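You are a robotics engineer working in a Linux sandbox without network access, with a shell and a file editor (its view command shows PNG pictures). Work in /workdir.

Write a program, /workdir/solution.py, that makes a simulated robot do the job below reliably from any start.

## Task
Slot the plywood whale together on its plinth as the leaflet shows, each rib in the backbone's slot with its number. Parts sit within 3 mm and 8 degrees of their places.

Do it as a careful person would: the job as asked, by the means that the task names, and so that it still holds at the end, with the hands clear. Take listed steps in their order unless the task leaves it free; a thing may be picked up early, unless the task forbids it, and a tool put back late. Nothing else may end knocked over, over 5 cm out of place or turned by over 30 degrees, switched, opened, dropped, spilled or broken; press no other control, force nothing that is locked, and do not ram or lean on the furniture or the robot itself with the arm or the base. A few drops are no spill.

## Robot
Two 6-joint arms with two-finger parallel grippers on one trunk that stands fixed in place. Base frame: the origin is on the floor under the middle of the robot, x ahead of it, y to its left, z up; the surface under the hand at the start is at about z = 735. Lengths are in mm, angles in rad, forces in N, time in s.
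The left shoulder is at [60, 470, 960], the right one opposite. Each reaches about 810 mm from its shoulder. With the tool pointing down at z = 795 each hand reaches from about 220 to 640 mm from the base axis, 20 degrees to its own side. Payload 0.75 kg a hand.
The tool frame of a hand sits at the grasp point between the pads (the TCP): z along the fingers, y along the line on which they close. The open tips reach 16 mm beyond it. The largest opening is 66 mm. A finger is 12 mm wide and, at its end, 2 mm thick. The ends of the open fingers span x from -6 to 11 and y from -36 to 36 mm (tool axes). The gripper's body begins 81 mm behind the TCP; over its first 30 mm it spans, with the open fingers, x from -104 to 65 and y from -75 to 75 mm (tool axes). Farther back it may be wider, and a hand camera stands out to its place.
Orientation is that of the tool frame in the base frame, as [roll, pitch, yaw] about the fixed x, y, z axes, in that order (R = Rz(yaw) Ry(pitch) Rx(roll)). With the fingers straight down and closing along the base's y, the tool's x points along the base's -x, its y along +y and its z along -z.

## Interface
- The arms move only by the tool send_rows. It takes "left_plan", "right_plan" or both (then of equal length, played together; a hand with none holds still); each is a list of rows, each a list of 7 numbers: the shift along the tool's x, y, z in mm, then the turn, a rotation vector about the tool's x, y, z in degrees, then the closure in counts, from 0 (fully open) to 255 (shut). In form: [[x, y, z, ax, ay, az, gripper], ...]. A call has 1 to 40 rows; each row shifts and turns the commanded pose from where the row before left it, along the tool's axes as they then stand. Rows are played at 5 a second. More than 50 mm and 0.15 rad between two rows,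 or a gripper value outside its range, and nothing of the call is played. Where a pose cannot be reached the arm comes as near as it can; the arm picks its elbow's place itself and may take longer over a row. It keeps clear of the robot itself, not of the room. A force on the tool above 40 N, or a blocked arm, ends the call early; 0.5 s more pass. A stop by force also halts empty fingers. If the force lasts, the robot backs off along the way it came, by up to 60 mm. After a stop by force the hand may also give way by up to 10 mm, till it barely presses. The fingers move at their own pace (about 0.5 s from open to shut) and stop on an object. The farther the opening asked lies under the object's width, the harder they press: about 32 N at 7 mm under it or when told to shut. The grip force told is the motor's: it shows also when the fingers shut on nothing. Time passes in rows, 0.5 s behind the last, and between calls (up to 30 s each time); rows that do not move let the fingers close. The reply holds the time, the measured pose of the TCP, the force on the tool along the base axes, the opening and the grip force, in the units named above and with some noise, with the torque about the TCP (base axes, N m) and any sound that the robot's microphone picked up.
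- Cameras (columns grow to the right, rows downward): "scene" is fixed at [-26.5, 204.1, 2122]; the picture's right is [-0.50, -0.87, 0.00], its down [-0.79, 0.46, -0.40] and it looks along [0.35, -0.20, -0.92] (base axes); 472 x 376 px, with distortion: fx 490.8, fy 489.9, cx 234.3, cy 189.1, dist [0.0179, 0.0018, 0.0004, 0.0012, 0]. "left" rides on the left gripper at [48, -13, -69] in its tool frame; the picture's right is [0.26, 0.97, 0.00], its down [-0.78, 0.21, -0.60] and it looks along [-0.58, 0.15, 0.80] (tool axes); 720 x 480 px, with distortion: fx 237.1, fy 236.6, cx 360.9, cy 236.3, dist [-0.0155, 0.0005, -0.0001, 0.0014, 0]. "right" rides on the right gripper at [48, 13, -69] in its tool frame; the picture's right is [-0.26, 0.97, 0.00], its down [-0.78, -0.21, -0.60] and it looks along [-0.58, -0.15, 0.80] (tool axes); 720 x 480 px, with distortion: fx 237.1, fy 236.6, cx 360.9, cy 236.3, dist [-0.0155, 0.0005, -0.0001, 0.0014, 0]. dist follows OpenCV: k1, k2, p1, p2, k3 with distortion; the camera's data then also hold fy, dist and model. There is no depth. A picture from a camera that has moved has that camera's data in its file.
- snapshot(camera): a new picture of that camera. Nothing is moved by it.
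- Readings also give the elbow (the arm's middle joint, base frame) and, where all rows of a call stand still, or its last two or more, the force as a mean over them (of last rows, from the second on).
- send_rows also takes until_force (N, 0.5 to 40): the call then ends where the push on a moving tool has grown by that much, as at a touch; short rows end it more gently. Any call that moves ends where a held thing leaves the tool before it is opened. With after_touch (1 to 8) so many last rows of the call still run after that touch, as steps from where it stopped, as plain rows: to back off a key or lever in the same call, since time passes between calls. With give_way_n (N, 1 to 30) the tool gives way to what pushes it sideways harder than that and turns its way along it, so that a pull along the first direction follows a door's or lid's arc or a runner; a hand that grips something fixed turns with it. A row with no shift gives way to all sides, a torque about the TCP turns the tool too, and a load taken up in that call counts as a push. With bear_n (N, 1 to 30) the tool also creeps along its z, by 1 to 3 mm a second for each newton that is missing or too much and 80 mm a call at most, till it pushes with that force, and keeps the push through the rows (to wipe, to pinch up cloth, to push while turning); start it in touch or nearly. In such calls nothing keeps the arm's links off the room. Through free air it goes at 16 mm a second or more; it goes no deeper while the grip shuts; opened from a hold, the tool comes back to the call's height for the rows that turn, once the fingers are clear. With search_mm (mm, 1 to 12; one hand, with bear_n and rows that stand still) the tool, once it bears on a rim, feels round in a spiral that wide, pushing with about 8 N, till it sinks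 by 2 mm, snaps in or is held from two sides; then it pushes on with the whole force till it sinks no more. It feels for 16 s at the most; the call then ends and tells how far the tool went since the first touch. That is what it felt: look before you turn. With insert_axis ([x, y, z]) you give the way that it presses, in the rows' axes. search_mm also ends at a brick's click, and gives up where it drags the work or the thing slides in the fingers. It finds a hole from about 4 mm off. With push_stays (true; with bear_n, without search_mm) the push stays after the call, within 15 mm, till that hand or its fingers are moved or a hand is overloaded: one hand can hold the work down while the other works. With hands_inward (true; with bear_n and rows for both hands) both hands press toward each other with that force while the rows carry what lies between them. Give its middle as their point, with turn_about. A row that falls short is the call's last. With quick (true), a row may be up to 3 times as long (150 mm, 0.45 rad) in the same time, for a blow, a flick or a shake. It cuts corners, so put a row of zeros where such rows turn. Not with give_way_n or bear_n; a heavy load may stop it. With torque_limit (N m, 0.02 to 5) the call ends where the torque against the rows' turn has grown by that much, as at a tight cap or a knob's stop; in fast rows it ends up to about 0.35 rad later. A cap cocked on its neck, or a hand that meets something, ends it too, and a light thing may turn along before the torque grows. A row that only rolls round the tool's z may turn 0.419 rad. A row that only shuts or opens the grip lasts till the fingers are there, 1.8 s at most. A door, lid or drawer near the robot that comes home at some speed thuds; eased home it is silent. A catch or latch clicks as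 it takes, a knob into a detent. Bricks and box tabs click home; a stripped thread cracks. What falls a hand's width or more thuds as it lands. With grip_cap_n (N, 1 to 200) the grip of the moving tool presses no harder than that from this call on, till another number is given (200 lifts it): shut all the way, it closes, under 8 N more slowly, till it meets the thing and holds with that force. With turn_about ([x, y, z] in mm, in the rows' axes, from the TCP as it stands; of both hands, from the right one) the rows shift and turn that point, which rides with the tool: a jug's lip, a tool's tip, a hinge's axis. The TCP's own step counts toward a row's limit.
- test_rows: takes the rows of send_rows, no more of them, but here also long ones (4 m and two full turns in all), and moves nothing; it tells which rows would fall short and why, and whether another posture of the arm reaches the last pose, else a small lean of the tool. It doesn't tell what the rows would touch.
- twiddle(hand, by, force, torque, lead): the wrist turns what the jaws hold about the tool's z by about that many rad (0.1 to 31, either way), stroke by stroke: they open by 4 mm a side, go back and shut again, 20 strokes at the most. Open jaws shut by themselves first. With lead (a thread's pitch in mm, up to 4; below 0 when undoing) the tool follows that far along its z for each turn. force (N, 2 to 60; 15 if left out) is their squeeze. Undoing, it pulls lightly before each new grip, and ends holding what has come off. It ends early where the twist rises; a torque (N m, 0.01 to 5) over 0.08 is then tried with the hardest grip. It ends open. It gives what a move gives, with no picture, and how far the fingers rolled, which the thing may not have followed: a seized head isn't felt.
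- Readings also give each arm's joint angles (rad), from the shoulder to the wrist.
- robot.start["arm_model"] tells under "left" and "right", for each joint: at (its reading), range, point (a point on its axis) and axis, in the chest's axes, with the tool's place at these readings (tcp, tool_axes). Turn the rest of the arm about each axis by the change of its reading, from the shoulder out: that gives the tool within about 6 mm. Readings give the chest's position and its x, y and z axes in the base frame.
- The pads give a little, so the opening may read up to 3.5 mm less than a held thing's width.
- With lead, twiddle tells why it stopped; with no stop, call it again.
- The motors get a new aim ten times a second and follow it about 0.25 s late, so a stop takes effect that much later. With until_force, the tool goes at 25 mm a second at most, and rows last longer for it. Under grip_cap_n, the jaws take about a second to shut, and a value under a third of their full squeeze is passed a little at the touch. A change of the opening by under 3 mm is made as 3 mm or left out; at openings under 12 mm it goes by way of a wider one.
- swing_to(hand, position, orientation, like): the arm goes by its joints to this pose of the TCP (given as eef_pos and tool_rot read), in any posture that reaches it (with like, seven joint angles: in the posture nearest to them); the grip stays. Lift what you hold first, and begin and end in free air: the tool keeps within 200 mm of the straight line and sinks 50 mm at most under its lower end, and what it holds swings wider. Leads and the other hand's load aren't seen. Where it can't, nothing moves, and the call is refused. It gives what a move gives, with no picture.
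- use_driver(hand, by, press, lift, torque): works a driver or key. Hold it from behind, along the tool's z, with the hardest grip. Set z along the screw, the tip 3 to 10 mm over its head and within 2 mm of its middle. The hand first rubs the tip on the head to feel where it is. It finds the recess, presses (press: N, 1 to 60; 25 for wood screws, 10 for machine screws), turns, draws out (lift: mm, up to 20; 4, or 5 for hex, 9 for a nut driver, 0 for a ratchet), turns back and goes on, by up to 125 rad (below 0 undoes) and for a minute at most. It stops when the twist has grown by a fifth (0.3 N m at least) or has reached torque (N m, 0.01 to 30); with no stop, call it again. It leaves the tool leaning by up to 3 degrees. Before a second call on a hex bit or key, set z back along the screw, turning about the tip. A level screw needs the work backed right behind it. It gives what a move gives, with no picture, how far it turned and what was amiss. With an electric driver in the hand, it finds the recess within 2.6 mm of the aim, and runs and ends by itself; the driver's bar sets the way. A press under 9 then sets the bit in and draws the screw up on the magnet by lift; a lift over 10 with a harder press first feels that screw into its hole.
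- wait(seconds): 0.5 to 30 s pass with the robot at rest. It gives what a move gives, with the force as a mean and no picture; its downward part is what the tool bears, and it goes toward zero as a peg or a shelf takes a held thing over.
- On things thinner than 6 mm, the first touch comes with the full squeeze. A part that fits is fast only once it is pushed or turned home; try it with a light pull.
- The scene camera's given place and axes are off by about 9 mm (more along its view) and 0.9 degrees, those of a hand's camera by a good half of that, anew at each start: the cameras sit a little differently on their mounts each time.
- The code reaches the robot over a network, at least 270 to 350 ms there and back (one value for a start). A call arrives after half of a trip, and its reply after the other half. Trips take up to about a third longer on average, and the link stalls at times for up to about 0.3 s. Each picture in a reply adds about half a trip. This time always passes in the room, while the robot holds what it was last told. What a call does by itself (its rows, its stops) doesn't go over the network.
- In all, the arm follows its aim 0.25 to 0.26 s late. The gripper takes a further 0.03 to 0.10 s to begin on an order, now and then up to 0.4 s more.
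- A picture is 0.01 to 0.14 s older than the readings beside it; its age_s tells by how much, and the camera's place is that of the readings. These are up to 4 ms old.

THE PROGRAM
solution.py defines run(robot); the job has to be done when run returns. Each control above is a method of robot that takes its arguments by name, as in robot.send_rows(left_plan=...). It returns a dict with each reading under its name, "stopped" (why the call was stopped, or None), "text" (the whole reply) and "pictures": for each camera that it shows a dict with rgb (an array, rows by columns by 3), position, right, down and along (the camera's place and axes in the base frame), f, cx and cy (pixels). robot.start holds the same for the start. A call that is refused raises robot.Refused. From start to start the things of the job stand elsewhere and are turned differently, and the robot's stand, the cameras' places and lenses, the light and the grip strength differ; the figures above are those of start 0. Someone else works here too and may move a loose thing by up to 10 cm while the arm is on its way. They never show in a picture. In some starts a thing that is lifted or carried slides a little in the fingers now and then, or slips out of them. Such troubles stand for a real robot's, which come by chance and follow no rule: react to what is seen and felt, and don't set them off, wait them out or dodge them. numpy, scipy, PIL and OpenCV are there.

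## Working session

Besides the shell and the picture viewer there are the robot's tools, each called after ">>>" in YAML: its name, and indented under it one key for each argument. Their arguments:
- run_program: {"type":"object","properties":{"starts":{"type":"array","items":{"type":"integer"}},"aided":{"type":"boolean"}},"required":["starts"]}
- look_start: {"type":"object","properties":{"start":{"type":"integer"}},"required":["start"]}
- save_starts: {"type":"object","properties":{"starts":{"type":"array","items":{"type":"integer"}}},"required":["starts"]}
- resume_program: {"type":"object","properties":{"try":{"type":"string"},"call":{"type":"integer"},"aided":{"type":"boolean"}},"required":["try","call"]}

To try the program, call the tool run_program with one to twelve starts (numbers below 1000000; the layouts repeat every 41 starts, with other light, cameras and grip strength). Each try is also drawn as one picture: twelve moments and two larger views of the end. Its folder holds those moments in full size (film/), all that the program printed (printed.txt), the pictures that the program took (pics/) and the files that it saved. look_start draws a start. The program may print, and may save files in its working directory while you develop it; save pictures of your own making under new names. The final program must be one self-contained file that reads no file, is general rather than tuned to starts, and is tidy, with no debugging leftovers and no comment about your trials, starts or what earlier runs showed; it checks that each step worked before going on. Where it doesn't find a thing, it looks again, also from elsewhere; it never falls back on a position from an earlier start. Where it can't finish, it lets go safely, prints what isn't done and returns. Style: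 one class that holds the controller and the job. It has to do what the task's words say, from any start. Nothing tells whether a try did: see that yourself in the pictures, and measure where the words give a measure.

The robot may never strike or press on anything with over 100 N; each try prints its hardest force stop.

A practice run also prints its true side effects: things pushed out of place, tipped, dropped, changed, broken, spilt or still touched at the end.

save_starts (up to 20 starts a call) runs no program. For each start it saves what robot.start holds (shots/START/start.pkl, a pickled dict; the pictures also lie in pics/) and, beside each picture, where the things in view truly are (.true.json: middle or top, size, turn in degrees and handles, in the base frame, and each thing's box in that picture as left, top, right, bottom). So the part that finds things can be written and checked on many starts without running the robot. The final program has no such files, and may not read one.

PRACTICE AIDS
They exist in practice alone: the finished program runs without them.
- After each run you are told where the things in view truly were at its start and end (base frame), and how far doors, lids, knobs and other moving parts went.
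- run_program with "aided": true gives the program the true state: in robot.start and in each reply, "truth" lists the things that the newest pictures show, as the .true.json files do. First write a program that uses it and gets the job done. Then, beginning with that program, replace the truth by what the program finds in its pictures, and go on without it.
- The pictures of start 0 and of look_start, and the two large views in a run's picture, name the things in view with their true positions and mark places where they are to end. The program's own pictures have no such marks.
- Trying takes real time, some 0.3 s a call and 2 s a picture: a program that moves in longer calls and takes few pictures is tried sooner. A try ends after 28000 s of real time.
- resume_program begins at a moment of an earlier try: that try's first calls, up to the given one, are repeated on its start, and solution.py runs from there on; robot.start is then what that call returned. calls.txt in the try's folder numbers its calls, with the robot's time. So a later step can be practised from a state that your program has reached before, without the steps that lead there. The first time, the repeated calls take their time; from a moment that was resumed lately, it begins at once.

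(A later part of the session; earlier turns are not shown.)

```bash
cd /workdir && cat src/e_plan.py src/f_job.py src/x_log.py
```

```text
    # ------------------------------------------------------------ planning

    def seat(self, name):
        parent, place, _ = SEATS[name]
        return self.where(parent) @ place

    def home(self, name):
        """Where a part's seat is when all beneath it sits true."""
        return self.home(SEATS[name][0]) @ SEATS[name][1] if name in SEATS else self.where(name)

    def efforts(self, hand, name, grasps, place, lift, most_slack):
        """What it costs the hand to work with each grasp when the part is at this place; infinite where it cannot."""
        obstacles, costs = self.obstacles(hand, [name, OTHER[hand]]), np.full(len(grasps), np.inf)
        for k, grasp in enumerate(grasps):
            tool = place @ grasp.tool
            if tool[2, 2] > -0.2 or reach_margin(self.arms[hand], tool) < -30:
                continue
            reach = min(self.margin(hand, move(z=z) @ tool) for z in (0, lift))
            if reach > 0:
                room = self.clearance(hand_solids(grasp.width + min(grasp.slack, most_slack)), tool, obstacles)
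                if room > 1.5:
                    costs[k] = 12 / (reach + 2) + 6 / room
        return costs

    def meeting(self, grasps):
        """A place in the air where each hand can hold a part by its grasp, or None."""
        left, right = grasps["left"], grasps["right"]
        if left.tool[:3, 2] @ right.tool[:3, 2] > 0.35:
            return None
        for a, b in ((left, right), (right, left)):
            points = apply(inv(a.tool) @ b.tool, hand_points(b.width + min(b.slack, 12)))
            if any(gap(shape, apply(inv(place), points)) < 6 for shape, place in hand_solids(a.width + min(a.slack, 12))):
                return None
        directions = [right.tool[:3, 2] - left.tool[:3, 2], right.tool[:3, 2] + left.tool[:3, 2] + 1e-3 * left.tool[:3, 0]]
        middle, places = (left.tool[:3, 3] + right.tool[:3, 3]) / 2, []
        for pitch in (0, 25, 50, 75, 100):
            for skew in (0, -25, 25):
                aim = (turn("z", skew) @ turn("y", -pitch))[:3, :3]
                rotation = Rotation.align_vectors([aim[:, 1], -aim[:, 2]], directions, [np.inf, 1])[0].as_matrix()
                place = pose((350 + pitch, 0, 960), rotation) @ move(*-middle)
                places.append((min(self.margin(hand, place @ grasps[hand].tool @ move(z=z))
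                                   for hand in HANDS for z in (0, -60)), place))
        reach, place = max(places, key=lambda entry: entry[0])
        return place if reach > 8 else None

    def plan(self, name):
        """The cheapest chain of grasps that brings a part, from hand to hand, to its seat.

        Gives the chain as (hand, grasp, place of the hand-over), and how the part is turned in its seat.
        """
        grasps, holder, queue = GRASPS[name], self.nodes[name].parent, []
        if holder in HANDS:
            grasps = [Record(**{**vars(self.arms[holder].grasp), "tool": inv(self.nodes[name].place)}), *grasps]
            queue.append((0, 0, ((holder, 0),)))
        else:
            for hand in HANDS:
                for k, cost in enumerate(self.efforts(hand, name, grasps, self.where(name), 25, 16)):
                    if cost < np.inf:
                        heappush(queue, (0, cost + grasps[k].cost, ((hand, k),)))
        turns = [np.eye(4)] if name in ("backbone", "fluke", "name plate") else [np.eye(4), turn("z", 180)]
        seating = {hand: np.array([self.efforts(hand, name, grasps, self.seat(name) @ turned, SEATS[name][2][0] + 8, 7)
                                   for turned in turns]) for hand in HANDS}
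        best, reached = (np.inf, None), {}
        while queue and queue[0][0] < best[0]:
            _, cost, chain = heappop(queue)
            hand, k = chain[-1]
            if (hand, k) in reached:
                continue
            place = self.meeting({h: grasps[j] for h, j in chain[-2:]}) if len(chain) > 1 else np.eye(4)
            if place is None:
                continue
            reached[hand, k] = place
            best = min(best, (cost + seating[hand][:, k].min(), chain), key=lambda entry: entry[0])
            for j, onward in enumerate(seating[OTHER[hand]].min(0)):
                total = cost + HAND_OVER_COST + grasps[j].cost
                if len(chain) < 4 and total < best[0]:
                    heappush(queue, (total + min(onward, HAND_OVER_COST), total, (*chain, (OTHER[hand], j))))
        if best[1] is None:
            raise Trouble(f"no hand can bring the {name} to its seat")
        hand, k = best[1][-1]
        self.plan_cost = best[0]
        return [(h, grasps[j], reached[h, j]) for h, j in best[1]], turns[seating[hand][:, k].argmin()]
    # ------------------------------------------------------------ finding the kit

    @staticmethod
    def play_of(name):
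        """How loosely a part sits in a slot."""
        if name == "fluke":
            return spread((1, 0.3, 1), (0.5, 2, 0.5))
        if name == "backbone":
            return spread((1, 0.2, 0.3), (0.7, 0.15, 0.15))
        return spread((0.3, 0.15, 0.2), (0.7, 0.4, 0.25))

    def station(self, name):
        parent = self.nodes[name].parent
        return self.station(parent) if parent else name

    def shapes_on(self, name):
        return [member for member in self.family(name) if member in SHAPES]

    def allow_for(self, name, size):
        """Allows that a thing has been pushed over the table, or has slid in the fingers, by about `size` mm."""
        node = self.nodes[name]
        if node.parent in HANDS:
            self.loosen(name, spread((1, 0.05, 1), (0.2, 2, 0.2)) * size, inv(node.place) @ PAD)
        else:
            self.loosen(name, spread((1, 1, 0), (0, 0, 0.4)) * size)

    def look(self, hand, *stations):
        """Corrects the estimate by a picture from a hand; tries a wider fit where a thing is not met as expected."""
        things = [name for root in (*stations, hand) for name in (self.shapes_on(root)[:1])]
        wanted = [name for thing in things for name in self.shapes_on(thing)]
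        for name in wanted:
            if self.nodes[name].parent:
                self.loosen(name, spread(0.05, 0.05))

        def share(samples, thing):
            hits = samples.hit[np.isin(samples.names, self.shapes_on(thing))]
            return (hits.sum() + 4) / (len(hits) + 6)

        view, before = self.picture(hand), self.remember()
        best = self.register(view, wanted)
        for size in (3, 10):
            doubtful = [thing for thing in things if share(best, thing) < 0.55]
            if not doubtful:
                break
            kept = self.remember()
            self.recall(before)
            for thing in doubtful:
                self.allow_for(thing, size)
            again = self.register(view, wanted)
            if sum(share(again, thing) - share(best, thing) for thing in things) > 0.12:
                best = again
            else:
                self.recall(kept)
        for thing in things:
            if share(best, thing) < 0.35 and thing in stations:
                self.recall(before)
                raise Lost(thing)
        return best

    def park(self, hand):
        tool = facing((300, SIDE[hand] * 560, 1000), 0)
        if apart(self.where(hand), tool) > 50:
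            self.travel(hand, tool)

    def view_from(self, hand, target, distance, yaw, pitch):
        tools = [facing(target, distance, yaw, pitch + more) for more in (0, 10, -10, 20, -20, 30)]
        self.park(OTHER[hand])
        self.travel(hand, next((tool for tool in tools if self.margin(hand, tool) > 0), tools[0]), 66)

    def survey(self):
        """Finds the plinth, the racks and the rest of the kit from above, and then from near by."""
        for hand in HANDS:
            self.calibrate_fingers(hand)
            self.park(hand)
        view = self.picture("scene")
        for name, (guess, span, angle) in STATIONS.items():
            place = self.where("plinth") @ move(*guess) if guess else move(460, 20, TABLE_TOP) @ turn("z", -90)
            self.add_node(name, None, place, spread((span, span, 0), (0, 0, angle)))
            for part, (store, spot, _) in STORES.items():
                if store == name:
                    self.add_node(part, name, spot, self.play_of(part))
            score, place = self.search(view, name, span, np.arange(-angle, angle + 1, 5))
            self.observe(name, view.eye, place, spread(4, 2))
            say('found', name, round(score, 2), deg(place))
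        self.add_node("leaflet", None, self.where("rest") @ move(0, 28), np.zeros(6))
        for hand in HANDS:
            side = SIDE[hand]
            for distance, yaw, pitch in ((170, -30, 20), (130, -60, 15), (130, -90, 30), (130, 0, 30)):
                self.view_from(hand, apply(self.where("plinth"), (-side * 70, 0, 20)), distance, side * yaw, pitch)
                self.look(hand, "plinth")
            self.view_from(hand, apply(self.where(hand + " rack"), (0, 0, 30)), 170, 0, 5)
            self.look(hand, hand + " rack")

    # ------------------------------------------------------------ handling a part

    def holds(self, hand):
        arm = self.arms[hand]
        return arm.grasp is not None and -max(3, arm.grasp.width / 6) < arm.opening - arm.grasp.width < 3

    def roomy_opening(self, hand, name, grasp, tool):
        """An opening that leaves the fingers about as far from a part as from its neighbours."""
        obstacles = self.obstacles(hand, [name])
        extras = [extra for extra in (18, 14, 11, 8) if extra <= grasp.slack
                  and self.clearance(hand_solids(grasp.width + extra), tool, obstacles) > extra / 3]
        return grasp.width + max(extras, default=min(grasp.slack, 7))

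    def grip(self, hand, name, grasp, way):
        """Comes in along `way`, looking, and shuts the fingers on a part; checks that they have it."""
        def goal(back):
            return move(*(-back * way)) @ self.where(name) @ grasp.tool @ PAD

        arm, station = self.arms[hand], self.station(name)
        tight = grasp.slack < 8 and way[2] == -1
        for back, stride in ((30, 15), (17, 7), (0, 4) if tight else (5, 6)):
            self.look(hand, station)
            if not back:
                self.enter(hand, PAD, goal(10), 2)
            if not self.advance(hand, PAD, goal(back), way, stride, back > 10):
                raise Trouble(f"the fingers do not get to the {name}")
        if not tight:
            self.look(hand, station)
            if way[2] == -1:
                self.enter(hand, PAD, goal(0))
            else:
                self.advance(hand, PAD, goal(0), way, 3)
        say('   grip miss', deg(inv(goal(0)) @ self.where(hand) @ PAD))
        arm.grasp = grasp
        self.play(hand, [], 0, still=3)
        if not self.holds(hand):
            raise Trouble(f"the fingers have missed the {name}")
        place = PAD @ twist(untwist(inv(self.where(hand) @ PAD) @ goal(0)) * (1, 0, 1, 0, 1, 0)) @ inv(grasp.tool @ PAD)
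        sigma = spread((1, 0.25, 1), (0.6, 2, 0.5)) if grasp.width < 7 else spread((1, 0.7, 1), (2.5, 2, 2))
        self.attach(name, hand, place, sigma, inv(place) @ PAD)

    def let_go(self, hand, name, way):
        """Opens the fingers and draws the hand out along `way`."""
        arm = self.arms[hand]
        grasp, arm.grasp = arm.grasp, None
        self.relax(hand)
        self.play(hand, [], self.roomy_opening(hand, name, grasp, self.where(hand)), still=3)
        self.back_off(hand, way, 26, 45)

    def reach_for(self, hand, name, grasp):
        tool = self.where(name) @ grasp.tool
        self.park(OTHER[hand])
        self.travel(hand, raised(self.arms[hand], tool, 85), self.roomy_opening(hand, name, grasp, tool))
        self.grip(hand, name, grasp, -UP)

    def pick(self, hand, name, grasp):
        station = self.station(name)
        self.reach_for(hand, name, grasp)
        self.allow_for(station, 0.5)
        self.relax(hand)
        self.back_off(hand, UP, 8 + (SEATS[name][2][0] if station == "plinth" else STORES[name][2]), 50)
        self.check_load(hand, name, station)

    def check_load(self, hand, name, *stations):
        if not self.holds(hand):
            raise Trouble(f"the {name} has slipped out of the fingers")
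        self.look(hand, *stations)
        say('   in hand', deg(inv(PAD) @ self.nodes[name].place @ self.arms[hand].grasp.tool @ PAD))

    def hand_over(self, hand, name, grasp, place):
        """Passes a part to this hand from the other, at a place in the air."""
        giver = OTHER[hand]
        self.park(hand)
        self.travel(giver, place @ inv(self.nodes[name].place))
        self.check_load(giver, name)
        tool = self.where(name) @ grasp.tool
        self.travel(hand, tool @ move(z=-60), grasp.width + min(grasp.slack, 12))
        self.grip(hand, name, grasp, tool[:3, 2])
        self.let_go(giver, name, -self.where(giver)[:3, 2])
        self.park(giver)
        self.allow_for(name, 1)
        self.check_load(hand, name)

    def touched(self, name):
        """Allows for what a part in the fingers, and the work that it has met, may have given."""
        self.allow_for(name, 0.6)
        self.allow_for("plinth", 0.4)
        for member in ("backbone", *LEG_SLOTS):
            if self.nodes[member].parent == "plinth" and name not in ("name plate", *LEG_SLOTS) and "wave" not in name:
                self.loosen(member, self.play_of(member))

    def lower(self, hand, name, turned):
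        """Takes a held part through the mouths of its slots to just over its seat; tells whether it got there."""
        def goal(height):
            return move(z=height) @ self.seat(name) @ turned

        def down_to(height, stride, free=False):
            aim = goal(height) if height > gates[-1] else move(z=height) @ self.home(name) @ turned
            return self.advance(hand, self.nodes[name].place, aim, -UP, stride, free)

        def height_now():
            return self.where(name)[2, 3] - goal(0)[2, 3]

        gates = SEATS[name][2]
        for gate in gates:
            first = gate == gates[0]
            if not down_to(gate + 5, 6 if first else 4, first):
                return False
            self.check_load(hand, name, "plinth")
            say('   hover miss', deg(inv(goal(gate + 5)) @ self.where(name)))
            mouth = inv(self.where(name)) @ move(z=gates[0] - gate) @ self.where(name)
            self.enter(hand, self.nodes[name].place @ mouth, goal(gate - 1) @ mouth, 1.5, first)
            say('   entered miss', deg(inv(goal(gate - 2.5)) @ self.where(name)))
            entered = down_to(max(gate - 8, 1), 3)
            self.touched(name)
            self.check_load(hand, name, "plinth")
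            say('   inside miss', entered, deg(inv(goal(max(gate - 8, 1))) @ self.where(name)))
            if not entered or height_now() > gate - 3:
                return False
        down_to(0.3, 3.5)
        self.touched(name)
        self.check_load(hand, name, "plinth")
        say('   seated', deg(inv(goal(0)) @ self.where(name)))
        return height_now() < 4

    def set_in(self, hand, name, turned):
        """Lowers a part into its seat, anew each time that it catches, and lets go."""
        def goal(height):
            return move(z=height) @ self.seat(name) @ turned

        arm, (parent, spot, gates) = self.arms[hand], SEATS[name]
        self.park(OTHER[hand])
        self.travel(hand, raised(arm, goal(gates[0]) @ inv(self.nodes[name].place), 70))
        for _ in range(5):
            self.check_load(hand, name, "plinth")
            self.advance(hand, self.nodes[name].place, goal(gates[0] + 18), -UP, 14)
            self.check_load(hand, name, "plinth")
            if self.lower(hand, name, turned):
                break
            self.relax(hand)
            self.back_off(hand, UP, goal(gates[0] + 8)[2, 3] - self.where(name)[2, 3], 20)
            self.touched(name)
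        else:
            raise Trouble(f"the {name} does not go into its seat")
        self.attach(name, parent, spot @ turned, self.play_of(name) * 2)
        self.let_go(hand, name, UP)
        self.loosen(name, spread((0, 0, 2), (0, 1.5, 0)))
        self.look(hand, "plinth")
        say('   placed', deg(inv(spot @ turned) @ self.nodes[name].place), 'backbone', deg(inv(self.seat('backbone')) @ self.where('backbone')))

    def draw_in_plinth(self):
        """Slides the plinth a little toward the robot, by the name plate that stands in it."""
        name = "name plate"
        place = self.nodes[name].place
        costs = {hand: self.efforts(hand, name, GRASPS[name], self.where(name), 0, 8) for hand in HANDS}
        _, hand, k = min((cost + grasp.cost, hand, k) for hand in HANDS
                         for k, (cost, grasp) in enumerate(zip(costs[hand], GRASPS[name])))
        self.reach_for(hand, name, GRASPS[name][k])
        self.attach(name, "plinth", place, self.play_of(name))
        start, inward = self.where(hand), -self.where("plinth")[:3, 1]
        for stride in range(1, 6):
            self.steer(hand, PAD, move(*(inward * 5 * stride)) @ start @ PAD, inward, False)
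        self.relax(hand)
        self.nodes["plinth"].place = move(*(self.where(hand) - start)[:2, 3]) @ self.where("plinth")
        self.allow_for("plinth", 5)
        self.let_go(hand, name, UP)
        self.look(hand, "plinth")

    def install(self, name):
        try:
            chain, turned = self.plan(name)
        except Trouble:
            self.draw_in_plinth()
            chain, turned = self.plan(name)
        say('=====', name, [(h, deg(g.tool @ PAD), g.width) for h, g, _ in chain])
        if self.nodes[name].parent not in HANDS:
            self.pick(chain[0][0], name, chain[0][1])
        for hand, grasp, place in chain[1:]:
            self.hand_over(hand, name, grasp, place)
        self.set_in(chain[-1][0], name, turned)

    def build(self):
        self.survey()
        for name in SEATS:
            self.install(name)
        for hand in HANDS:
            self.park(hand)


def run(robot):
    WhaleBuilder(robot).build()


import pickle, os, re, traceback
np.set_printoptions(precision=2, suppress=True, linewidth=250)
def say(*a): print(*a, file=open('log.txt', 'a'))
def deg(p): t = untwist(p); return np.r_[t[:3], np.degrees(t[3:])]
class Dev(WhaleBuilder):
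    n = 0
    def picture(self, camera, tag=''):
        v = super().picture(camera); v.n = self.n; self.n += 1; v.tag = tag; self.last_view = v
        self.dump(v); return v
    def dump(self, v):
        d = dict(vars(v)); d['rgb'] = cv2.imencode('.png', v.rgb.astype('u1'))[1]
        d['where'] = {n: self.where(n) for n in self.nodes}; d['opening'] = {h: a.opening for h, a in self.arms.items()}
        pickle.dump(d, open(f'view_{v.n:03d}.pkl', 'wb'))
    def register(self, view, wanted):
        view.before = getattr(view, 'before', None) or (self.remember(), {h: Record(**vars(a)) for h, a in self.arms.items()}, list(wanted))
        before = {n: inv(self.where(view.eye)) @ self.where(n) for n in wanted}
        s = super().register(view, wanted)
        say('  reg', view.n, view.eye, ' '.join(f'{n.replace(" ", "")}:{s.hit[s.names == n].sum()}/{(s.names == n).sum()}' for n in wanted if (s.names == n).any()),
            'moved', deg(inv(before[wanted[0]]) @ inv(self.where(view.eye)) @ self.where(wanted[0])))
        return s
    def look(self, *a, **k):
        try: return super().look(*a, **k)
        finally: self.dump(self.last_view)
    def steer(self, hand, focus, goal, way, free=True):
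        super().steer(hand, focus, goal, way, free)
        e = self.where(hand) @ focus
        print(hand, int(free), *way.round(1), *(e - goal)[:3, 3].round(2), *np.degrees(rotvec(e @ inv(goal))).round(2), file=open('steer.txt', 'a'))
    def take_readings(self, reply):
        self.reply = reply; super().take_readings(reply)
    def play(self, hand, commands, *a, **k):
        try: super().play(hand, commands, *a, **k)
        finally:
            r = self.reply; arm = self.arms[hand]
            say(hand[0], 't', r['t'], 'at', np.round(self.where(hand)[:3, 3], 1), 'lag', np.round(1000 * (joints_for(arm, arm.reading) - joints_for(arm, arm.command))).astype(int),
                'sag', np.round(1000 * arm.habits[:6]).astype(int), 'F', r[hand + '_wrist_force'], 'op', arm.opening, r['stopped'] or '', [l[:200] for l in r['text'].split('\n') if not re.match('(t:|left_|right_|left joints allow|right joints allow|chest|stops so|hardest|stopped|truth)', l)] or '')
def _trace(name):
    def f(self, *a, **k):
        say(' >', name, *[x for x in a if isinstance(x, (str, int, float)) and not isinstance(x, bool)])
        try: return getattr(WhaleBuilder, name)(self, *a, **k)
        except Trouble as e:
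            if not getattr(e, 'said', 0): say('!! TROUBLE in', name, type(e).__name__, e); e.said = 1
            raise
    setattr(Dev, name, f)
for _n in 'enter advance back_off travel grip let_go pick hand_over set_in install draw_in_plinth'.split(): _trace(_n)
def run(robot):
    b = Dev(robot)
    try: b.build()
    except Exception as e:
        say(traceback.format_exc()); print('EXC', repr(e))
        for c in ('scene', 'left', 'right'): b.picture(c)
```

```bash
cd /workdir && cat lg.sh vw.py; ls runs | tail -20; grep -n "=====\|TROUBLE" runs/019_start2/log.txt | cut -c1-200 | tail -5; grep -n "=====\|TROUBLE" runs/019_start7/log.txt | cut -c1-200 | tail -4
```

```text
#!/bin/bash
# lg.sh RUN FROM TO : log between two patterns, compact
awk "/$2/{p=1} p&&/$3/&&!/$2/{exit} p" /workdir/runs/$1/log.txt | sed -E 's/ +/ /g' | cut -c1-${4:-190}
"""python vw.py RUN N N N ... : model edges over dumped views -> v/w.png"""
from dev import *
def over(v,zoom=1,only=None,plain=False):
    eye=inv(v.where[v.eye]); names=[n for n in v.where if n in SHAPES and n not in('leaflet','trunk')]
    bodies=[(SHAPES[n],eye@v.where[n]) for n in names]; k=len(bodies)
    for h in HANDS: bodies+=[(s,eye@v.where[h]@p) for s,p in (jaws(v.opening[h]) if h in v.eye else hand_solids(v.opening[h]))]
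    s=edge_samples(v,bodies,range(k),3)
    if plain: s.pixel=s.pixel[:0]
    im=draw(v,s,zoom,flip='scene' not in v.eye); cv2.putText(im,str(v.n),(6,22),0,.7,(255,255,0),2); return im
if __name__=='__main__':
    a=sys.argv[2:]; z=1
    if a[0][0]=='z': z=float(a.pop(0)[1:])
    ims=[over(LV(sys.argv[1],int(n.rstrip('p'))),z,plain=n.endswith('p')) for n in a]
    h,w=max(i.shape[0] for i in ims),max(i.shape[1] for i in ims)
    ims=[cv2.copyMakeBorder(i,0,h-i.shape[0],0,w-i.shape[1],0) for i in ims]
    save('w',tile(ims,min(len(ims),2)))
016_start8
017_start8
018_start0
018_start2
018_start8
019_start12
019_start2
019_start3
019_start4
019_start7
019_start8
020_start12
020_start3
020_start8
021_start12
021_start8
022_start8
023_start8
024_start12
024_start8
468:===== hind leg [('right', array([  0. ,   0. ,  76.6, 180. ,   0. ,   0. ]), 6.0)]
555:===== backbone [('right', array([ -28.  ,   -4.74,   29.74, -100.84, -100.84,  -41.77]), 41.7)]
652:===== rib 1 [('left', array([  16.97,    0.  ,   43.85,   -0.  , -135.  ,   -0.  ]), 6.0)]
904:===== rib 2 [('left', array([   5.44,    0.  ,   64.92, -178.46,   -0.  ,   23.49]), 6.0)]
1001:!! TROUBLE in set_in Lost plinth
371:===== front leg [('left', array([   0.  ,    0.  ,   76.  , -106.65,  106.65,   34.65]), 27.1)]
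461:===== hind leg [('right', array([  0.  ,   0.  ,  76.  , -97.52,  97.52,  45.48]), 27.1), ('left', array([-13.52,   0.  ,  38.02,   0.  , 105.  ,   0.  ]), 6.0), ('right', array([  13.44,    0.  ,
683:===== backbone [('left', array([ -76.  ,   -3.94,   30.42, -106.65,  106.65,   34.65]), 41.7)]
851:!! TROUBLE in set_in Lost plinth
```

```bash
cd /workdir && sed -n 555,904p runs/019_start2/log.txt | grep -v "^[lr] t" | sed -E 's/ +/ /g' | cut -c1-200 | head -120
```

```text
===== backbone [('right', array([ -28. , -4.74, 29.74, -100.84, -100.84, -41.77]), 41.7)]
 > pick right backbone
 > travel right 44.7
 > grip right backbone
 reg 75 right camera rest:85/85 backbone:71/71 moved [-1.45 -8.71 0.2 -0.02 0.04 0.81]
 > advance right 15
 reg 76 right camera rest:97/97 backbone:279/280 moved [ 0.25 0.29 0.69 -0.04 0.01 -0.04]
 > advance right 7
 reg 77 right camera rest:108/111 backbone:337/347 moved [ 0.04 -0.31 -0.01 0.07 -0.02 0.01]
 > enter right 2
 > advance right 4
 grip miss [-0.16 -0.09 -0.21 0.11 0.41 0.05]
 > back_off right 22 50
 > advance right 5
 reg 78 right camera rest:34/38 backbone:460/474 moved [ 0.03 -1.58 -0.02 -0.22 -0. 0.2 ]
 in hand [ 0.15 -0.06 0.17 -0.1 -0.53 -0.03]
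 > set_in right backbone
 > travel right
 reg 79 right camera plinth:48/48 bluewave:1/1 frontleg:19/22 backbone:449/491 moved [-0.01 1.05 0.12 0.16 0. 0.03]
 in hand [ 0.16 -0.05 0.15 -0.09 -0.51 -0.02]
 > advance right 14
 reg 80 right camera plinth:123/123 bluewave:5/5 frontleg:16/18 tealwave:13/13 backbone:442/489 moved [-0.16 0.21 -0.15 0.02 0.11 0.02]
 in hand [ 0.15 -0.04 0.15 -0.08 -0.46 -0.02]
 > advance right 6
 reg 81 right camera plinth:124/124 bluewave:43/45 frontleg:17/21 tealwave:55/55 backbone:434/490 moved [ 0.01 -0.24 0.05 0.09 -0.05 0.03]
 in hand [ 0.16 -0.05 0.15 -0.09 -0.44 -0.03]
 hover miss [-1.09 0.96 3.22 -0.48 0.23 0.02]
 > enter right 1.5
 entered miss [ 1.71 0.55 -0.32 -0.76 -0.7 -0.4 ]
 > advance right 3
 reg 82 right camera plinth:124/124 bluewave:55/55 frontleg:9/12 tealwave:67/70 hindleg:5/7 backbone:411/475 moved [ 0.09 -0.02 -0.03 0.01 -0.02 -0.09]
 in hand [ 0.18 -0.05 0.14 -0.09 -0.31 -0.03]
 inside miss True [ 1.08 0.64 0.27 -0.68 -0.45 -0.64]
 > advance right 4
 reg 83 right camera plinth:123/123 bluewave:53/54 frontleg:8/11 tealwave:65/74 hindleg:6/11 backbone:404/468 moved [-0.07 -0.03 -0.03 -0.01 -0.01 0.02]
 in hand [ 0.18 -0.04 0.14 -0.09 -0.31 -0.03]
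 hover miss [ 1.41 0.39 -1.05 -0.8 -0.2 -1.04]
 > enter right 1.5
 entered miss [ 0.95 -0.21 -0.34 -1.19 -0.41 -0.67]
 > advance right 3
 reg 84 right camera plinth:119/119 bluewave:57/64 frontleg:7/16 tealwave:70/83 hindleg:17/27 backbone:420/480 moved [-0.37 -0.04 -0.11 -0.04 0.02 0.03]
 in hand [ 0.18 -0.03 0.13 -0.09 -0.27 -0.03]
 inside miss True [ 0.78 0.81 0.07 -0.84 -0.42 -0.82]
 > advance right 3.5
 reg 85 right camera plinth:120/120 bluewave:58/61 frontleg:7/18 tealwave:73/86 hindleg:13/29 backbone:423/482 moved [ 0.05 0.02 0.02 -0.02 -0. 0.04]
 in hand [ 0.18 -0.03 0.14 -0.08 -0.27 -0.02]
 seated [-0.75 0.86 1.08 -0.87 -0.25 -0.47]
 > let_go right backbone
 > back_off right 26 45
 > advance right 5
 reg 86 right camera plinth:116/116 backbone:88/103 bluewave:36/36 frontleg:30/35 nameplate:2/3 tealwave:37/42 moved [-0.01 -0.07 -0.05 -0.03 0.02 -0.01]
 placed [ 0.03 0.05 -0.73 -0.14 -0.06 -0.04] backbone [ 0.03 0.05 -0.73 -0.14 -0.06 -0.04]
 > install rib 1
===== rib 1 [('left', array([ 16.97, 0. , 43.85, -0. , -135. , -0. ]), 6.0)]
 > pick left rib 1
 > travel right
 > travel left 24.0
 > grip left rib 1
 reg 87 left camera leftrack:191/191 rib1:40/49 spout:39/40 rib2:8/20 rib6:86/86 rib3:98/99 rib4:48/51 rib5:65/68 moved [ 1.16 -0.64 0.18 -0.12 -0.09 0.04]
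 > advance left 15
 reg 88 left camera leftrack:249/250 rib1:76/80 spout:69/70 rib2:48/79 rib6:119/122 rib3:160/161 rib4:108/111 rib5:74/76 moved [ 0.26 0.84 -0.02 0.1 0.09 -0.12]
 > advance left 7
 reg 89 left camera leftrack:245/245 rib1:94/102 spout:56/56 rib2:61/100 rib6:105/105 rib3:157/162 rib4:62/66 rib5:52/52 moved [-0.13 -0.36 -0.22 -0.02 -0.04 0.01]
 > advance left 6
 reg 90 left camera leftrack:243/244 rib1:103/108 spout:44/44 rib2:86/131 rib6:97/97 rib3:175/183 rib4:55/55 rib5:21/21 moved [-0.14 -0.31 -0.06 -0.01 -0.01 0. ]
 > enter left
 grip miss [ 0.28 -0.21 0.07 -0.09 -0.66 0.28]
 > back_off left 20.5 50
 > advance left 5
 reg 91 left camera leftrack:203/203 spout:44/45 rib2:20/45 rib6:96/96 rib3:124/125 rib4:67/72 rib5:73/76 rib1:82/99 moved [-0.01 0.36 -0. -0. -0.02 -0.07]
 in hand [-0.27 0.05 -0.22 0.21 -0.01 -0.07]
 > set_in left rib 1
 > travel left
 reg 92 left camera plinth:65/65 backbone:143/157 bluewave:26/26 tealwave:27/35 hindleg:10/18 rib1:82/87 moved [-0.2 1.05 0.36 0.2 0.03 0.09]
 in hand [-0.25 0.08 -0.03 0.24 -0.18 -0.05]
 > advance left 14
 reg 93 left camera plinth:75/75 backbone:240/252 bluewave:36/36 frontleg:7/11 tealwave:30/39 hindleg:15/27 rib1:75/82 moved [ 0.25 -0.35 0.09 -0.05 0.03 0.04]
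 in hand [-0.23 0.09 0.07 0.26 -0.4 -0.04]
 > advance left 6
 reg 94 left camera plinth:79/81 backbone:287/314 bluewave:42/42 frontleg:10/16 tealwave:33/41 hindleg:23/28 rib1:65/74 moved [-0.04 -0.21 -0.11 0.02 0.02 -0.02]
 in hand [-0.22 0.12 0.16 0.28 -0.53 -0.05]
 hover miss [-0.4 -1.03 0.27 -0.19 -0.91 0.11]
 > enter left 1.5
 entered miss [ 0.71 0.26 0.29 -0.52 -1.47 -0.38]
 > advance left 3
 reg 95 left camera plinth:79/81 backbone:362/394 bluewave:48/50 frontleg:12/18 tealwave:32/42 hindleg:20/28 rib1:67/76 moved [ 0.03 0.28 0.09 0. -0.02 0.04]
 in hand [-0.26 0.14 0.22 0.28 -0.61 -0.04]
 inside miss True [ 0.34 0.52 -2.03 0.62 -0.91 -0.76]
 > advance left 4
 reg 96 left camera plinth:79/80 backbone:192/423 bluewave:41/41 frontleg:14/18 tealwave:39/45 hindleg:14/31 rib1:56/67 moved [-0.16 0.08 -0.23 -0.09 -0.02 0.03]
 in hand [-0.22 0.07 0.27 0.16 -0.69 -0.08]
 hover miss [-3.38 -2.24 4.2 0.15 0.48 0.69]
 > enter left 1.5
 entered miss [-1.07 2.28 6.05 2.53 -1.02 2.15]
 > advance left 3
 reg 97 left camera plinth:72/72 backbone:185/420 bluewave:41/41 frontleg:15/22 tealwave:36/51 hindleg:14/18 rib1:48/62 moved [ 0.1 0.03 -0.14 -0.08 -0.01 0.05]
 in hand [-0.25 -0.19 1.83 -0.08 -2.1 -0.3 ]
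 inside miss False [-4.35 -1.37 11.52 0.18 -2.27 1.41]
 > back_off left 34.59036473353797 20
 > advance left 5
 reg 98 left camera plinth:69/69 backbone:67/174 bluewave:29/30 tealwave:30/34 hindleg:4/10 rib1:83/89 moved [-0.23 0.11 0.04 0. -0.01 -0.17]
 in hand [ 0.05 -0.02 -0.24 0.05 -0.8 -0.03]
 > advance left 14
 reg 99 left camera plinth:75/76 backbone:98/297 bluewave:30/32 frontleg:3/13 tealwave:33/39 hindleg:14/21 rib1:75/82 moved [ 0.24 -0.3 -0.07 0.01 -0.08 -0. ]
 reg 99 left camera plinth:49/78 backbone:165/258 bluewave:27/34 frontleg:6/14 tealwave:4/39 hindleg:8/19 rib1:74/81 moved [-0.46 -2.18 0.22 0.23 -0.06 -0.85]
 reg 99 left camera plinth:49/78 backbone:167/262 bluewave:27/34 frontleg:6/14 tealwave:4/38 hindleg:7/17 rib1:74/81 moved [-0.51 -2.2 0.24 0.23 -0.07 -0.85]
 in hand [ 0.03 0.04 -0.21 0.13 -0.91 -0.01]
 > advance left 6
 reg 100 left camera plinth:75/76 backbone:115/320 bluewave:36/38 frontleg:4/11 tealwave:34/44 hindleg:13/21 rib1:71/77 moved [ 0.19 0.31 0.14 0.09 -0.05 0.04]
 reg 100 left camera plinth:45/76 backbone:173/311 bluewave:35/39 frontleg:4/15 tealwave:4/42 hindleg:13/24 rib1:72/78 moved [ 0.02 -1.29 0.23 0.18 -0.01 -0.59]
 reg 100 left camera plinth:30/75 backbone:191/315 bluewave:21/40 frontleg:3/14 tealwave:0/42 hindleg:9/18 rib1:73/78 moved [-0.15 -2.36 0.26 0.06 -0.03 -0.86]
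 in hand [ 0.03 0.08 -0.13 0.18 -1.05 0.01]
 hover miss [-1.01 -0.35 0.4 -0.42 0.2 0.19]
 > enter left 1.5
 entered miss [-0.78 0.84 1.73 -0.6 -0.08 -0.31]
 > advance left 3
 reg 101 left camera plinth:78/78 backbone:225/365 bluewave:44/46 frontleg:7/15 tealwave:22/41 hindleg:15/30 rib1:63/72 moved [ 0.08 -0.13 0.27 0.13 -0.07 -0.19]
 in hand [ 0.01 0.09 -0.09 0.22 -0.93 0.03]
 inside miss True [ 0.56 0.39 0.96 -0.33 -1.82 0.96]
 > advance left 4
```

```bash
cd /workdir && export OMP_NUM_THREADS=1 && sed -n 700,775p runs/019_start2/log.txt | sed -E 's/ +/ /g' | cut -c1-170 | tail -50; python vw.py 019_start2 95 96 97 98
```

```text
 reg 96 left camera plinth:79/80 backbone:192/423 bluewave:41/41 frontleg:14/18 tealwave:39/45 hindleg:14/31 rib1:56/67 moved [-0.16 0.08 -0.23 -0.09 -0.02 0.03]
 in hand [-0.22 0.07 0.27 0.16 -0.69 -0.08]
 hover miss [-3.38 -2.24 4.2 0.15 0.48 0.69]
 > enter left 1.5
l t 810.6 at [434.3 106.1 864.5] lag [ -6 2 7 -18 7 13] F [-2.8, 4.7, 2.6] op 5.0 
l t 812.3 at [435.2 105.6 864.8] lag [ -8 5 5 -20 2 8] F [-1.1, 3.5, 2.4] op 5.0 
l t 814.0 at [434.3 106.9 863.9] lag [ -9 8 3 -15 8 8] F [-2.9, 5.0, 2.8] op 5.0 
l t 815.5 at [434.9 107.1 861.1] lag [ -8 -2 1 -22 11 22] F [-1.8, 4.2, 6.0] op 5.0 
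 entered miss [-1.07 2.28 6.05 2.53 -1.02 2.15]
 > advance left 3
l t 817.0 at [436.2 109.6 862.3] lag [ -6 -5 2 -13 0 21] F [-1.6, 2.4, 4.9] op 5.3 
l t 818.6 at [437.2 110.3 861.1] lag [ -4 -4 1 -18 6 25] F [-2.6, 5.1, 6.1] op 5.3 
 reg 97 left camera plinth:72/72 backbone:185/420 bluewave:41/41 frontleg:15/22 tealwave:36/51 hindleg:14/18 rib1:48/62 moved [ 0.1 0.03 -0.14 -0.08 -0.01 0.05]
 in hand [-0.25 -0.19 1.83 -0.08 -2.1 -0.3 ]
 inside miss False [-4.35 -1.37 11.52 0.18 -2.27 1.41]
l t 821.0 at [438.8 111.4 862. ] lag [ 1 20 6 -15 9 12] F [0.6, 0.2, 0.5] op 5.3 
 > back_off left 34.59036473353797 20
 > advance left 5
l t 822.7 at [439.1 111. 869.1] lag [ -1 31 5 -17 4 11] F [2.7, -3.6, -3.7] op 5.0 
l t 824.2 at [439. 111.9 872.9] lag [ -1 35 3 -21 11 15] F [2.6, -2.4, -5.5] op 5.0 
l t 825.6 at [438.3 111.3 878.3] lag [ -1 32 3 -11 10 3] F [1.8, -3.0, -3.5] op 5.0 
l t 827.2 at [439.1 110.5 884.7] lag [ -2 30 3 -16 3 9] F [3.6, -4.5, -4.6] op 5.0 
l t 828.8 at [439.6 109.4 888.4] lag [ -2 25 13 -19 1 9] F [0.0, 0.9, -3.7] op 5.0 
l t 830.4 at [439.1 110.4 894.7] lag [ -2 32 7 -14 8 5] F [1.5, -0.4, -4.6] op 5.0 
l t 831.8 at [439. 110.3 899.3] lag [ -2 31 6 -19 2 12] F [2.5, -3.8, -4.3] op 5.0 
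l t 833.5 at [439.9 109.2 920.7] lag [ 2 32 9 -13 5 6] F [1.0, -1.5, -4.4] op 5.0 
 reg 98 left camera plinth:69/69 backbone:67/174 bluewave:29/30 tealwave:30/34 hindleg:4/10 rib1:83/89 moved [-0.23 0.11 0.04 0. -0.01 -0.17]
 in hand [ 0.05 -0.02 -0.24 0.05 -0.8 -0.03]
 > advance left 14
l t 835.9 at [434.5 112.6 913.7] lag [ 0 30 -1 -14 10 8] F [5.3, -7.7, -1.6] op 5.0 
l t 837.8 at [434.4 112.1 901.8] lag [ 0 6 3 -11 9 6] F [-1.6, 1.5, 1.2] op 5.0 
 reg 99 left camera plinth:75/76 backbone:98/297 bluewave:30/32 frontleg:3/13 tealwave:33/39 hindleg:14/21 rib1:75/82 moved [ 0.24 -0.3 -0.07 0.01 -0.08 -0. ]
 reg 99 left camera plinth:49/78 backbone:165/258 bluewave:27/34 frontleg:6/14 tealwave:4/39 hindleg:8/19 rib1:74/81 moved [-0.46 -2.18 0.22 0.23 -0.06 -0.85]
 reg 99 left camera plinth:49/78 backbone:167/262 bluewave:27/34 frontleg:6/14 tealwave:4/38 hindleg:7/17 rib1:74/81 moved [-0.51 -2.2 0.24 0.23 -0.07 -0.85]
 in hand [ 0.03 0.04 -0.21 0.13 -0.91 -0.01]
 > advance left 6
l t 840.1 at [434.4 112.1 895.9] lag [ -1 4 -2 -10 10 -2] F [0.6, -1.3, 2.8] op 5.0 
l t 841.6 at [435.6 111.8 891.4] lag [ 0 6 1 -22 12 12] F [-0.1, -0.2, 2.5] op 5.0 
 reg 100 left camera plinth:75/76 backbone:115/320 bluewave:36/38 frontleg:4/11 tealwave:34/44 hindleg:13/21 rib1:71/77 moved [ 0.19 0.31 0.14 0.09 -0.05 0.04]
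 reg 100 left camera plinth:45/76 backbone:173/311 bluewave:35/39 frontleg:4/15 tealwave:4/42 hindleg:13/24 rib1:72/78 moved [ 0.02 -1.29 0.23 0.18 -0.01 -0.59]
 reg 100 left camera plinth:30/75 backbone:191/315 bluewave:21/40 frontleg:3/14 tealwave:0/42 hindleg:9/18 rib1:73/78 moved [-0.15 -2.36 0.26 0.06 -0.03 -0.86]
 in hand [ 0.03 0.08 -0.13 0.18 -1.05 0.01]
 hover miss [-1.01 -0.35 0.4 -0.42 0.2 0.19]
 > enter left 1.5
l t 844.2 at [434.8 111.2 890.1] lag [ -1 10 4 -18 11 5] F [0.0, -1.0, 0.8] op 5.0 
l t 845.9 at [435.3 109.6 891. ] lag [ -1 12 5 -17 6 6] F [-0.1, -0.5, 0.0] op 5.0 
l t 847.5 at [435.2 110.6 890.6] lag [ -2 14 7 -17 4 4] F [-0.3, 1.1, -1.5] op 5.0 
l t 849.2 at [435.6 110.7 885.4] lag [ -2 4 6 -24 4 16] F [-0.6, 3.3, 1.4] op 5.0 
 entered miss [-0.78 0.84 1.73 -0.6 -0.08 -0.31]
 > advance left 3
```

View /workdir/v/w.png

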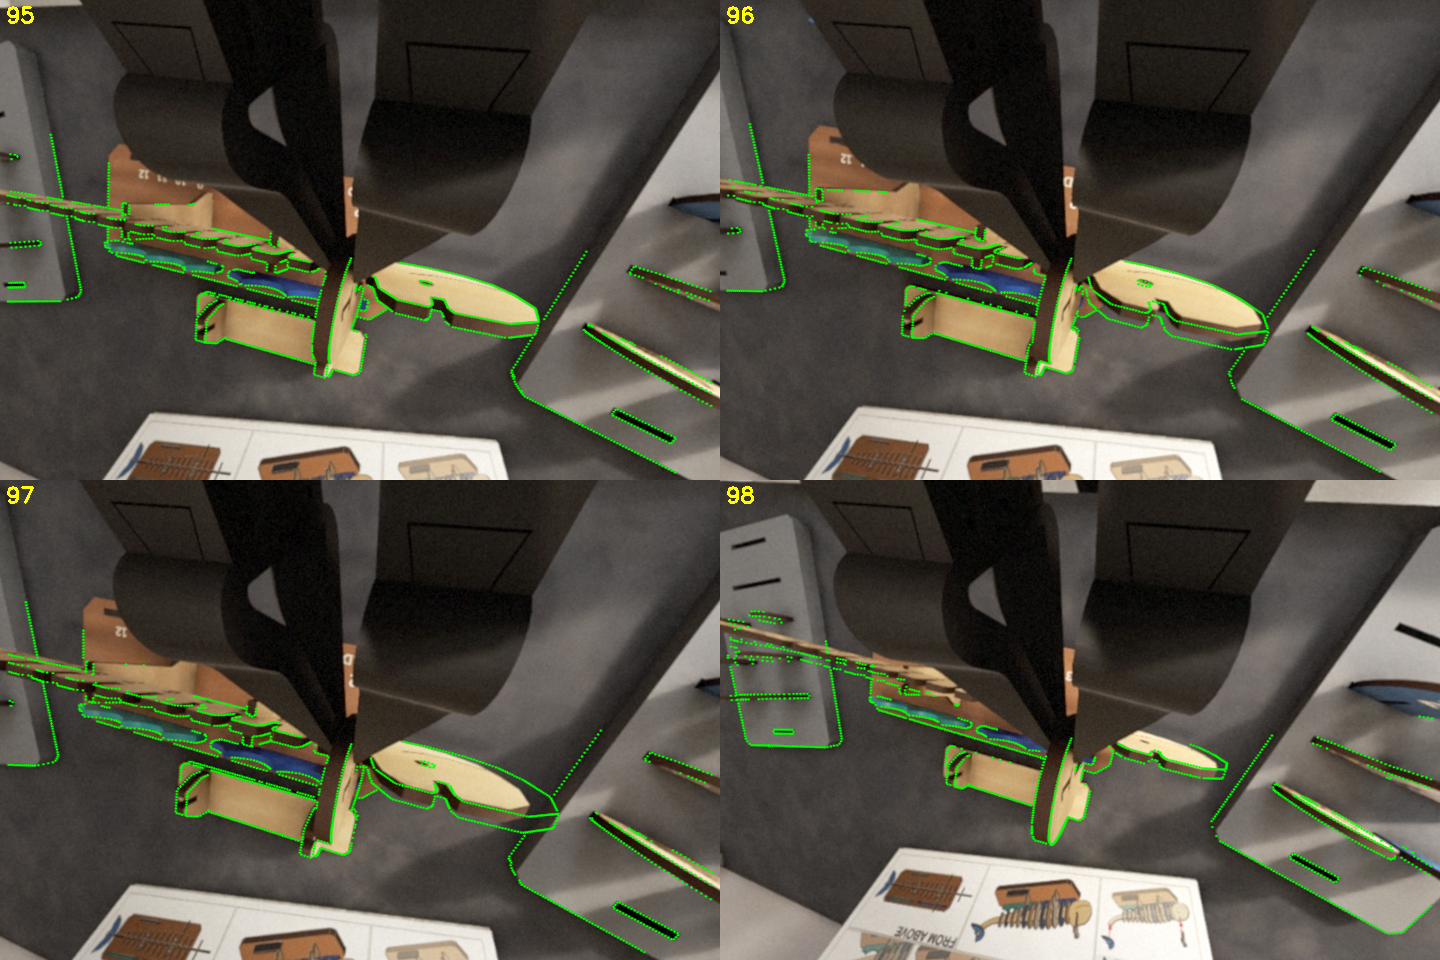

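```bash
cd /workdir && export OMP_NUM_THREADS=1 && sed -n 684,700p runs/019_start2/log.txt | sed -E 's/ +/ /g' | cut -c1-170; echo; sed -n 683,860p runs/019_start7/log.txt | grep -v "^[lr] t" | sed -E 's/ +/ /g' | cut -c1-190 | head -90
```

```text
l t 768.0 at [331. 326.1 792.7] lag [ -5 24 -1 -14 0 11] F [3.2, -3.2, -5.0] op 5.0 
l t 769.5 at [330.9 325.4 797.4] lag [ -5 23 -1 -13 4 8] F [0.6, -1.2, -6.0] op 5.0 
l t 771.2 at [330.7 326.8 798.5] lag [ -6 18 1 -13 -1 8] F [0.5, -0.2, -2.6] op 5.0 
l t 772.7 at [332.2 325.2 806.2] lag [ -7 21 1 -17 1 11] F [2.7, -2.2, -5.7] op 5.0 
l t 774.3 at [330.8 327.1 807.8] lag [ -7 17 2 -18 4 10] F [-0.2, -0.3, -2.1] op 5.0 
l t 776.4 at [330.8 326.9 858.2] lag [ -7 26 4 -15 -2 12] F [1.3, -0.7, -4.1] op 5.0 
 reg 91 left camera leftrack:203/203 spout:44/45 rib2:20/45 rib6:96/96 rib3:124/125 rib4:67/72 rib5:73/76 rib1:82/99 moved [-0.01 0.36 -0. -0. -0.02 -0.07]
 in hand [-0.27 0.05 -0.22 0.21 -0.01 -0.07]
 > set_in left rib 1
 > travel left
l t 782.8 at [434.1 110.3 953.9] lag [ 2 9 3 -19 10 14] F [-0.8, -0.1, 0.2] op 5.0 
 reg 92 left camera plinth:65/65 backbone:143/157 bluewave:26/26 tealwave:27/35 hindleg:10/18 rib1:82/87 moved [-0.2 1.05 0.36 0.2 0.03 0.09]
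 in hand [-0.25 0.08 -0.03 0.24 -0.18 -0.05]
 > advance left 14
l t 785.0 at [431.7 109.5 941.7] lag [ 2 4 0 -9 10 -2] F [0.5, -0.8, 3.3] op 5.0 
l t 786.6 at [433. 108.8 929. ] lag [ 2 6 1 -13 7 3] F [0.1, -0.5, 2.6] op 5.0 
l t 788.3 at [433.9 108.4 919. ] lag [ 0 4 -2 -8 6 -9] F [0.3, -0.7, 2.7] op 5.0 

===== backbone [('left', array([ -76. , -3.94, 30.42, -106.65, 106.65, 34.65]), 41.7)]
 > pick left backbone
 > travel left 44.7
 > grip left backbone
 reg 94 left camera rest:11/40 backbone:93/502 moved [-2.87 -1.51 0.5 -0.03 -0.06 3.21]
 reg 94 left camera rest:12/39 backbone:92/506 moved [-2.83 -1.47 0.33 -0.04 -0.06 3.25]
 reg 94 left camera rest:20/24 backbone:596/610 moved [-4.02 7.8 0.64 0.01 -0.03 12.71]
 > advance left 15
 reg 95 left camera rest:177/198 backbone:614/632 moved [-0.31 -0.41 -0. -0.05 0.04 -0.04]
 > advance left 7
 reg 96 left camera rest:214/239 backbone:602/612 moved [ 0.33 0.05 0.12 -0.11 -0.01 0.03]
 > enter left 2
 > advance left 4
 grip miss [ 0.78 1.17 0.33 -0.15 -0.57 0.03]
 > back_off left 22 50
 > advance left 5
 reg 97 left camera rest:192/205 backbone:527/532 moved [-1.74 -1.04 -0.57 -0.17 0.11 0.26]
 in hand [-0.66 0.02 -0.31 0.13 0.28 0.02]
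 > set_in left backbone
 > travel left
 reg 98 left camera plinth:50/50 bluewave:61/63 frontleg:65/75 tealwave:29/33 hindleg:13/16 backbone:535/539 moved [ 0.2 0.94 -0.03 0.07 -0.16 -0.05]
 in hand [-0.67 0.02 -0.31 0.13 0.28 0.02]
 > advance left 14
 reg 99 left camera plinth:55/55 bluewave:69/72 frontleg:115/128 tealwave:35/43 hindleg:69/95 backbone:491/496 moved [ 0.01 0.02 0.31 -0. -0.04 0.02]
 in hand [-0.67 0.02 -0.3 0.13 0.27 0.02]
 > advance left 6
 reg 100 left camera plinth:63/64 bluewave:66/70 frontleg:121/136 tealwave:42/46 hindleg:75/98 backbone:489/493 moved [ 0.03 -0.07 0.06 0.01 -0.05 -0.02]
 in hand [-0.67 0.03 -0.31 0.13 0.27 0.02]
 hover miss [ 1.32 0.43 0.51 -0.11 0.02 -0.12]
 > enter left 1.5
 entered miss [-0.33 0.96 0.68 -0.24 0.83 -0.38]
 > advance left 3
 reg 101 left camera plinth:72/73 bluewave:60/64 frontleg:111/126 tealwave:32/40 hindleg:79/102 backbone:487/490 moved [ 0.09 -0.02 0.02 0.02 -0.03 0.03]
 in hand [-0.67 0.03 -0.3 0.13 0.34 0.03]
 inside miss True [-1.68 1.1 -0.18 0.02 0.46 0.19]
 > advance left 4
 reg 102 left camera plinth:72/74 bluewave:53/56 frontleg:109/123 tealwave:33/39 hindleg:80/101 backbone:472/481 moved [ 0.04 -0.06 0. 0.02 0.01 -0.01]
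 in hand [-0.67 0.03 -0.3 0.12 0.33 0.03]
 hover miss [-1.27 0.38 -0.35 -0.18 0.3 0.16]
 > enter left 1.5
 entered miss [ 1.83 1.96 7.13 0.39 0.9 -1.22]
 > advance left 3
 reg 103 left camera plinth:72/73 bluewave:67/73 frontleg:114/129 tealwave:38/43 hindleg:51/95 backbone:483/492 moved [-0.23 -0.02 -0.03 -0.02 0.03 0. ]
 in hand [-0.78 -0. -0.49 -0.45 0.2 0.43]
 inside miss False [ 2.01 3.79 12.38 0.8 0.28 0.05]
 > back_off left 16.631829073278823 20
 > advance left 5
 reg 104 left camera plinth:50/51 bluewave:64/66 frontleg:100/112 tealwave:22/28 hindleg:40/44 backbone:501/504 moved [-0.04 0.01 -0.09 0. -0.01 -0.03]
 in hand [-0.81 -0.02 -0.54 -0.54 0.06 0.47]
 > advance left 14
 reg 105 left camera plinth:55/55 bluewave:66/69 frontleg:113/126 tealwave:33/38 hindleg:62/81 backbone:496/498 moved [ 0.29 0.09 0.25 0.03 -0.05 -0.04]
 in hand [-0.82 -0.03 -0.56 -0.55 0.08 0.47]
 > advance left 6
 reg 106 left camera plinth:64/66 bluewave:64/67 frontleg:116/132 tealwave:39/46 hindleg:71/96 backbone:481/487 moved [-0.13 -0.07 -0.14 0. 0.01 0.01]
 in hand [-0.82 -0.02 -0.56 -0.55 0.08 0.46]
 hover miss [-0.27 -0.02 -0.16 0.28 0.41 0.32]
 > enter left 1.5
 entered miss [-0.13 0.98 1.19 0.48 1.03 -0.37]
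 > advance left 3
 reg 107 left camera plinth:70/74 bluewave:61/67 frontleg:106/123 tealwave:33/47 hindleg:75/98 backbone:469/475 moved [ 0.17 -0.1 -0.12 0.01 -0.01 -0. ]
 in hand [-0.83 -0.02 -0.56 -0.54 0.18 0.44]
 inside miss True [ 0.1 0.23 -0.15 -0.4 0.7 0.23]
 > advance left 4
 reg 108 left camera plinth:72/74 bluewave:61/65 frontleg:108/126 tealwave:34/43 hindleg:70/96 backbone:487/488 moved [-0.12 0.05 0. 0.02 0.03 0.02]
 in hand [-0.83 -0.03 -0.55 -0.54 0.18 0.44]
 hover miss [ 0.35 0.84 0.84 -0.3 0.61 0.34]
 > enter left 1.5
 entered miss [-0.56 -1.25 -0.65 -1. 0.99 0.3 ]
 > advance left 3
 reg 109 left camera plinth:74/79 bluewave:22/24 frontleg:121/139 tealwave:12/14 hindleg:83/103 backbone:445/467 moved [-0.15 -0.02 -0.09 -0.02 0.02 0.02]
 in hand [-0.84 -0.02 -0.55 -0.53 0.26 0.43]
 inside miss True [-0.34 0.39 -0.28 0.05 0.3 0.28]
 > advance left 3.5
 reg 110 left camera plinth:77/84 bluewave:22/24 frontleg:116/133 tealwave:12/16 hindleg:84/103 backbone:453/474 moved [ 0.17 -0.06 -0.22 0.03 0.05 -0.09]
 in hand [-0.84 -0.02 -0.55 -0.52 0.29 0.43]
 seated [ 0.47 -0.3 0.4 -0.03 0.1 0.03]
 > let_go left backbone
 > back_off left 26 45
 > advance left 5
 reg 111 left camera plinth:26/26 backbone:39/521 bluewave:9/9 frontleg:53/59 tealwave:1/1 hindleg:10/11 moved [ 0.02 0.18 0.06 0.1 -0.03 -0.05]
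 reg 111 left camera plinth:32/32 backbone:34/535 bluewave:3/3 frontleg:50/57 tealwave:1/1 hindleg:5/6 moved [-0.03 0.14 0.01 0.03 -0.05 -0.25]
 reg 111 left camera plinth:28/31 backbone:42/522 bluewave:1/8 frontleg:46/50 tealwave:2/2 hindleg:3/7 moved [ 0.22 -3.51 0.14 0.12 0.03 -2.6 ]
!! TROUBLE in set_in Lost plinth
Traceback (most recent call last):
 File "solution.py", line 1539, in run
 try: b.build()
 ~~~~~~~^^
 File "solution.py", line 1480, in build
 self.install(name)
 ~~~~~~~~~~~~^^^^^^
```

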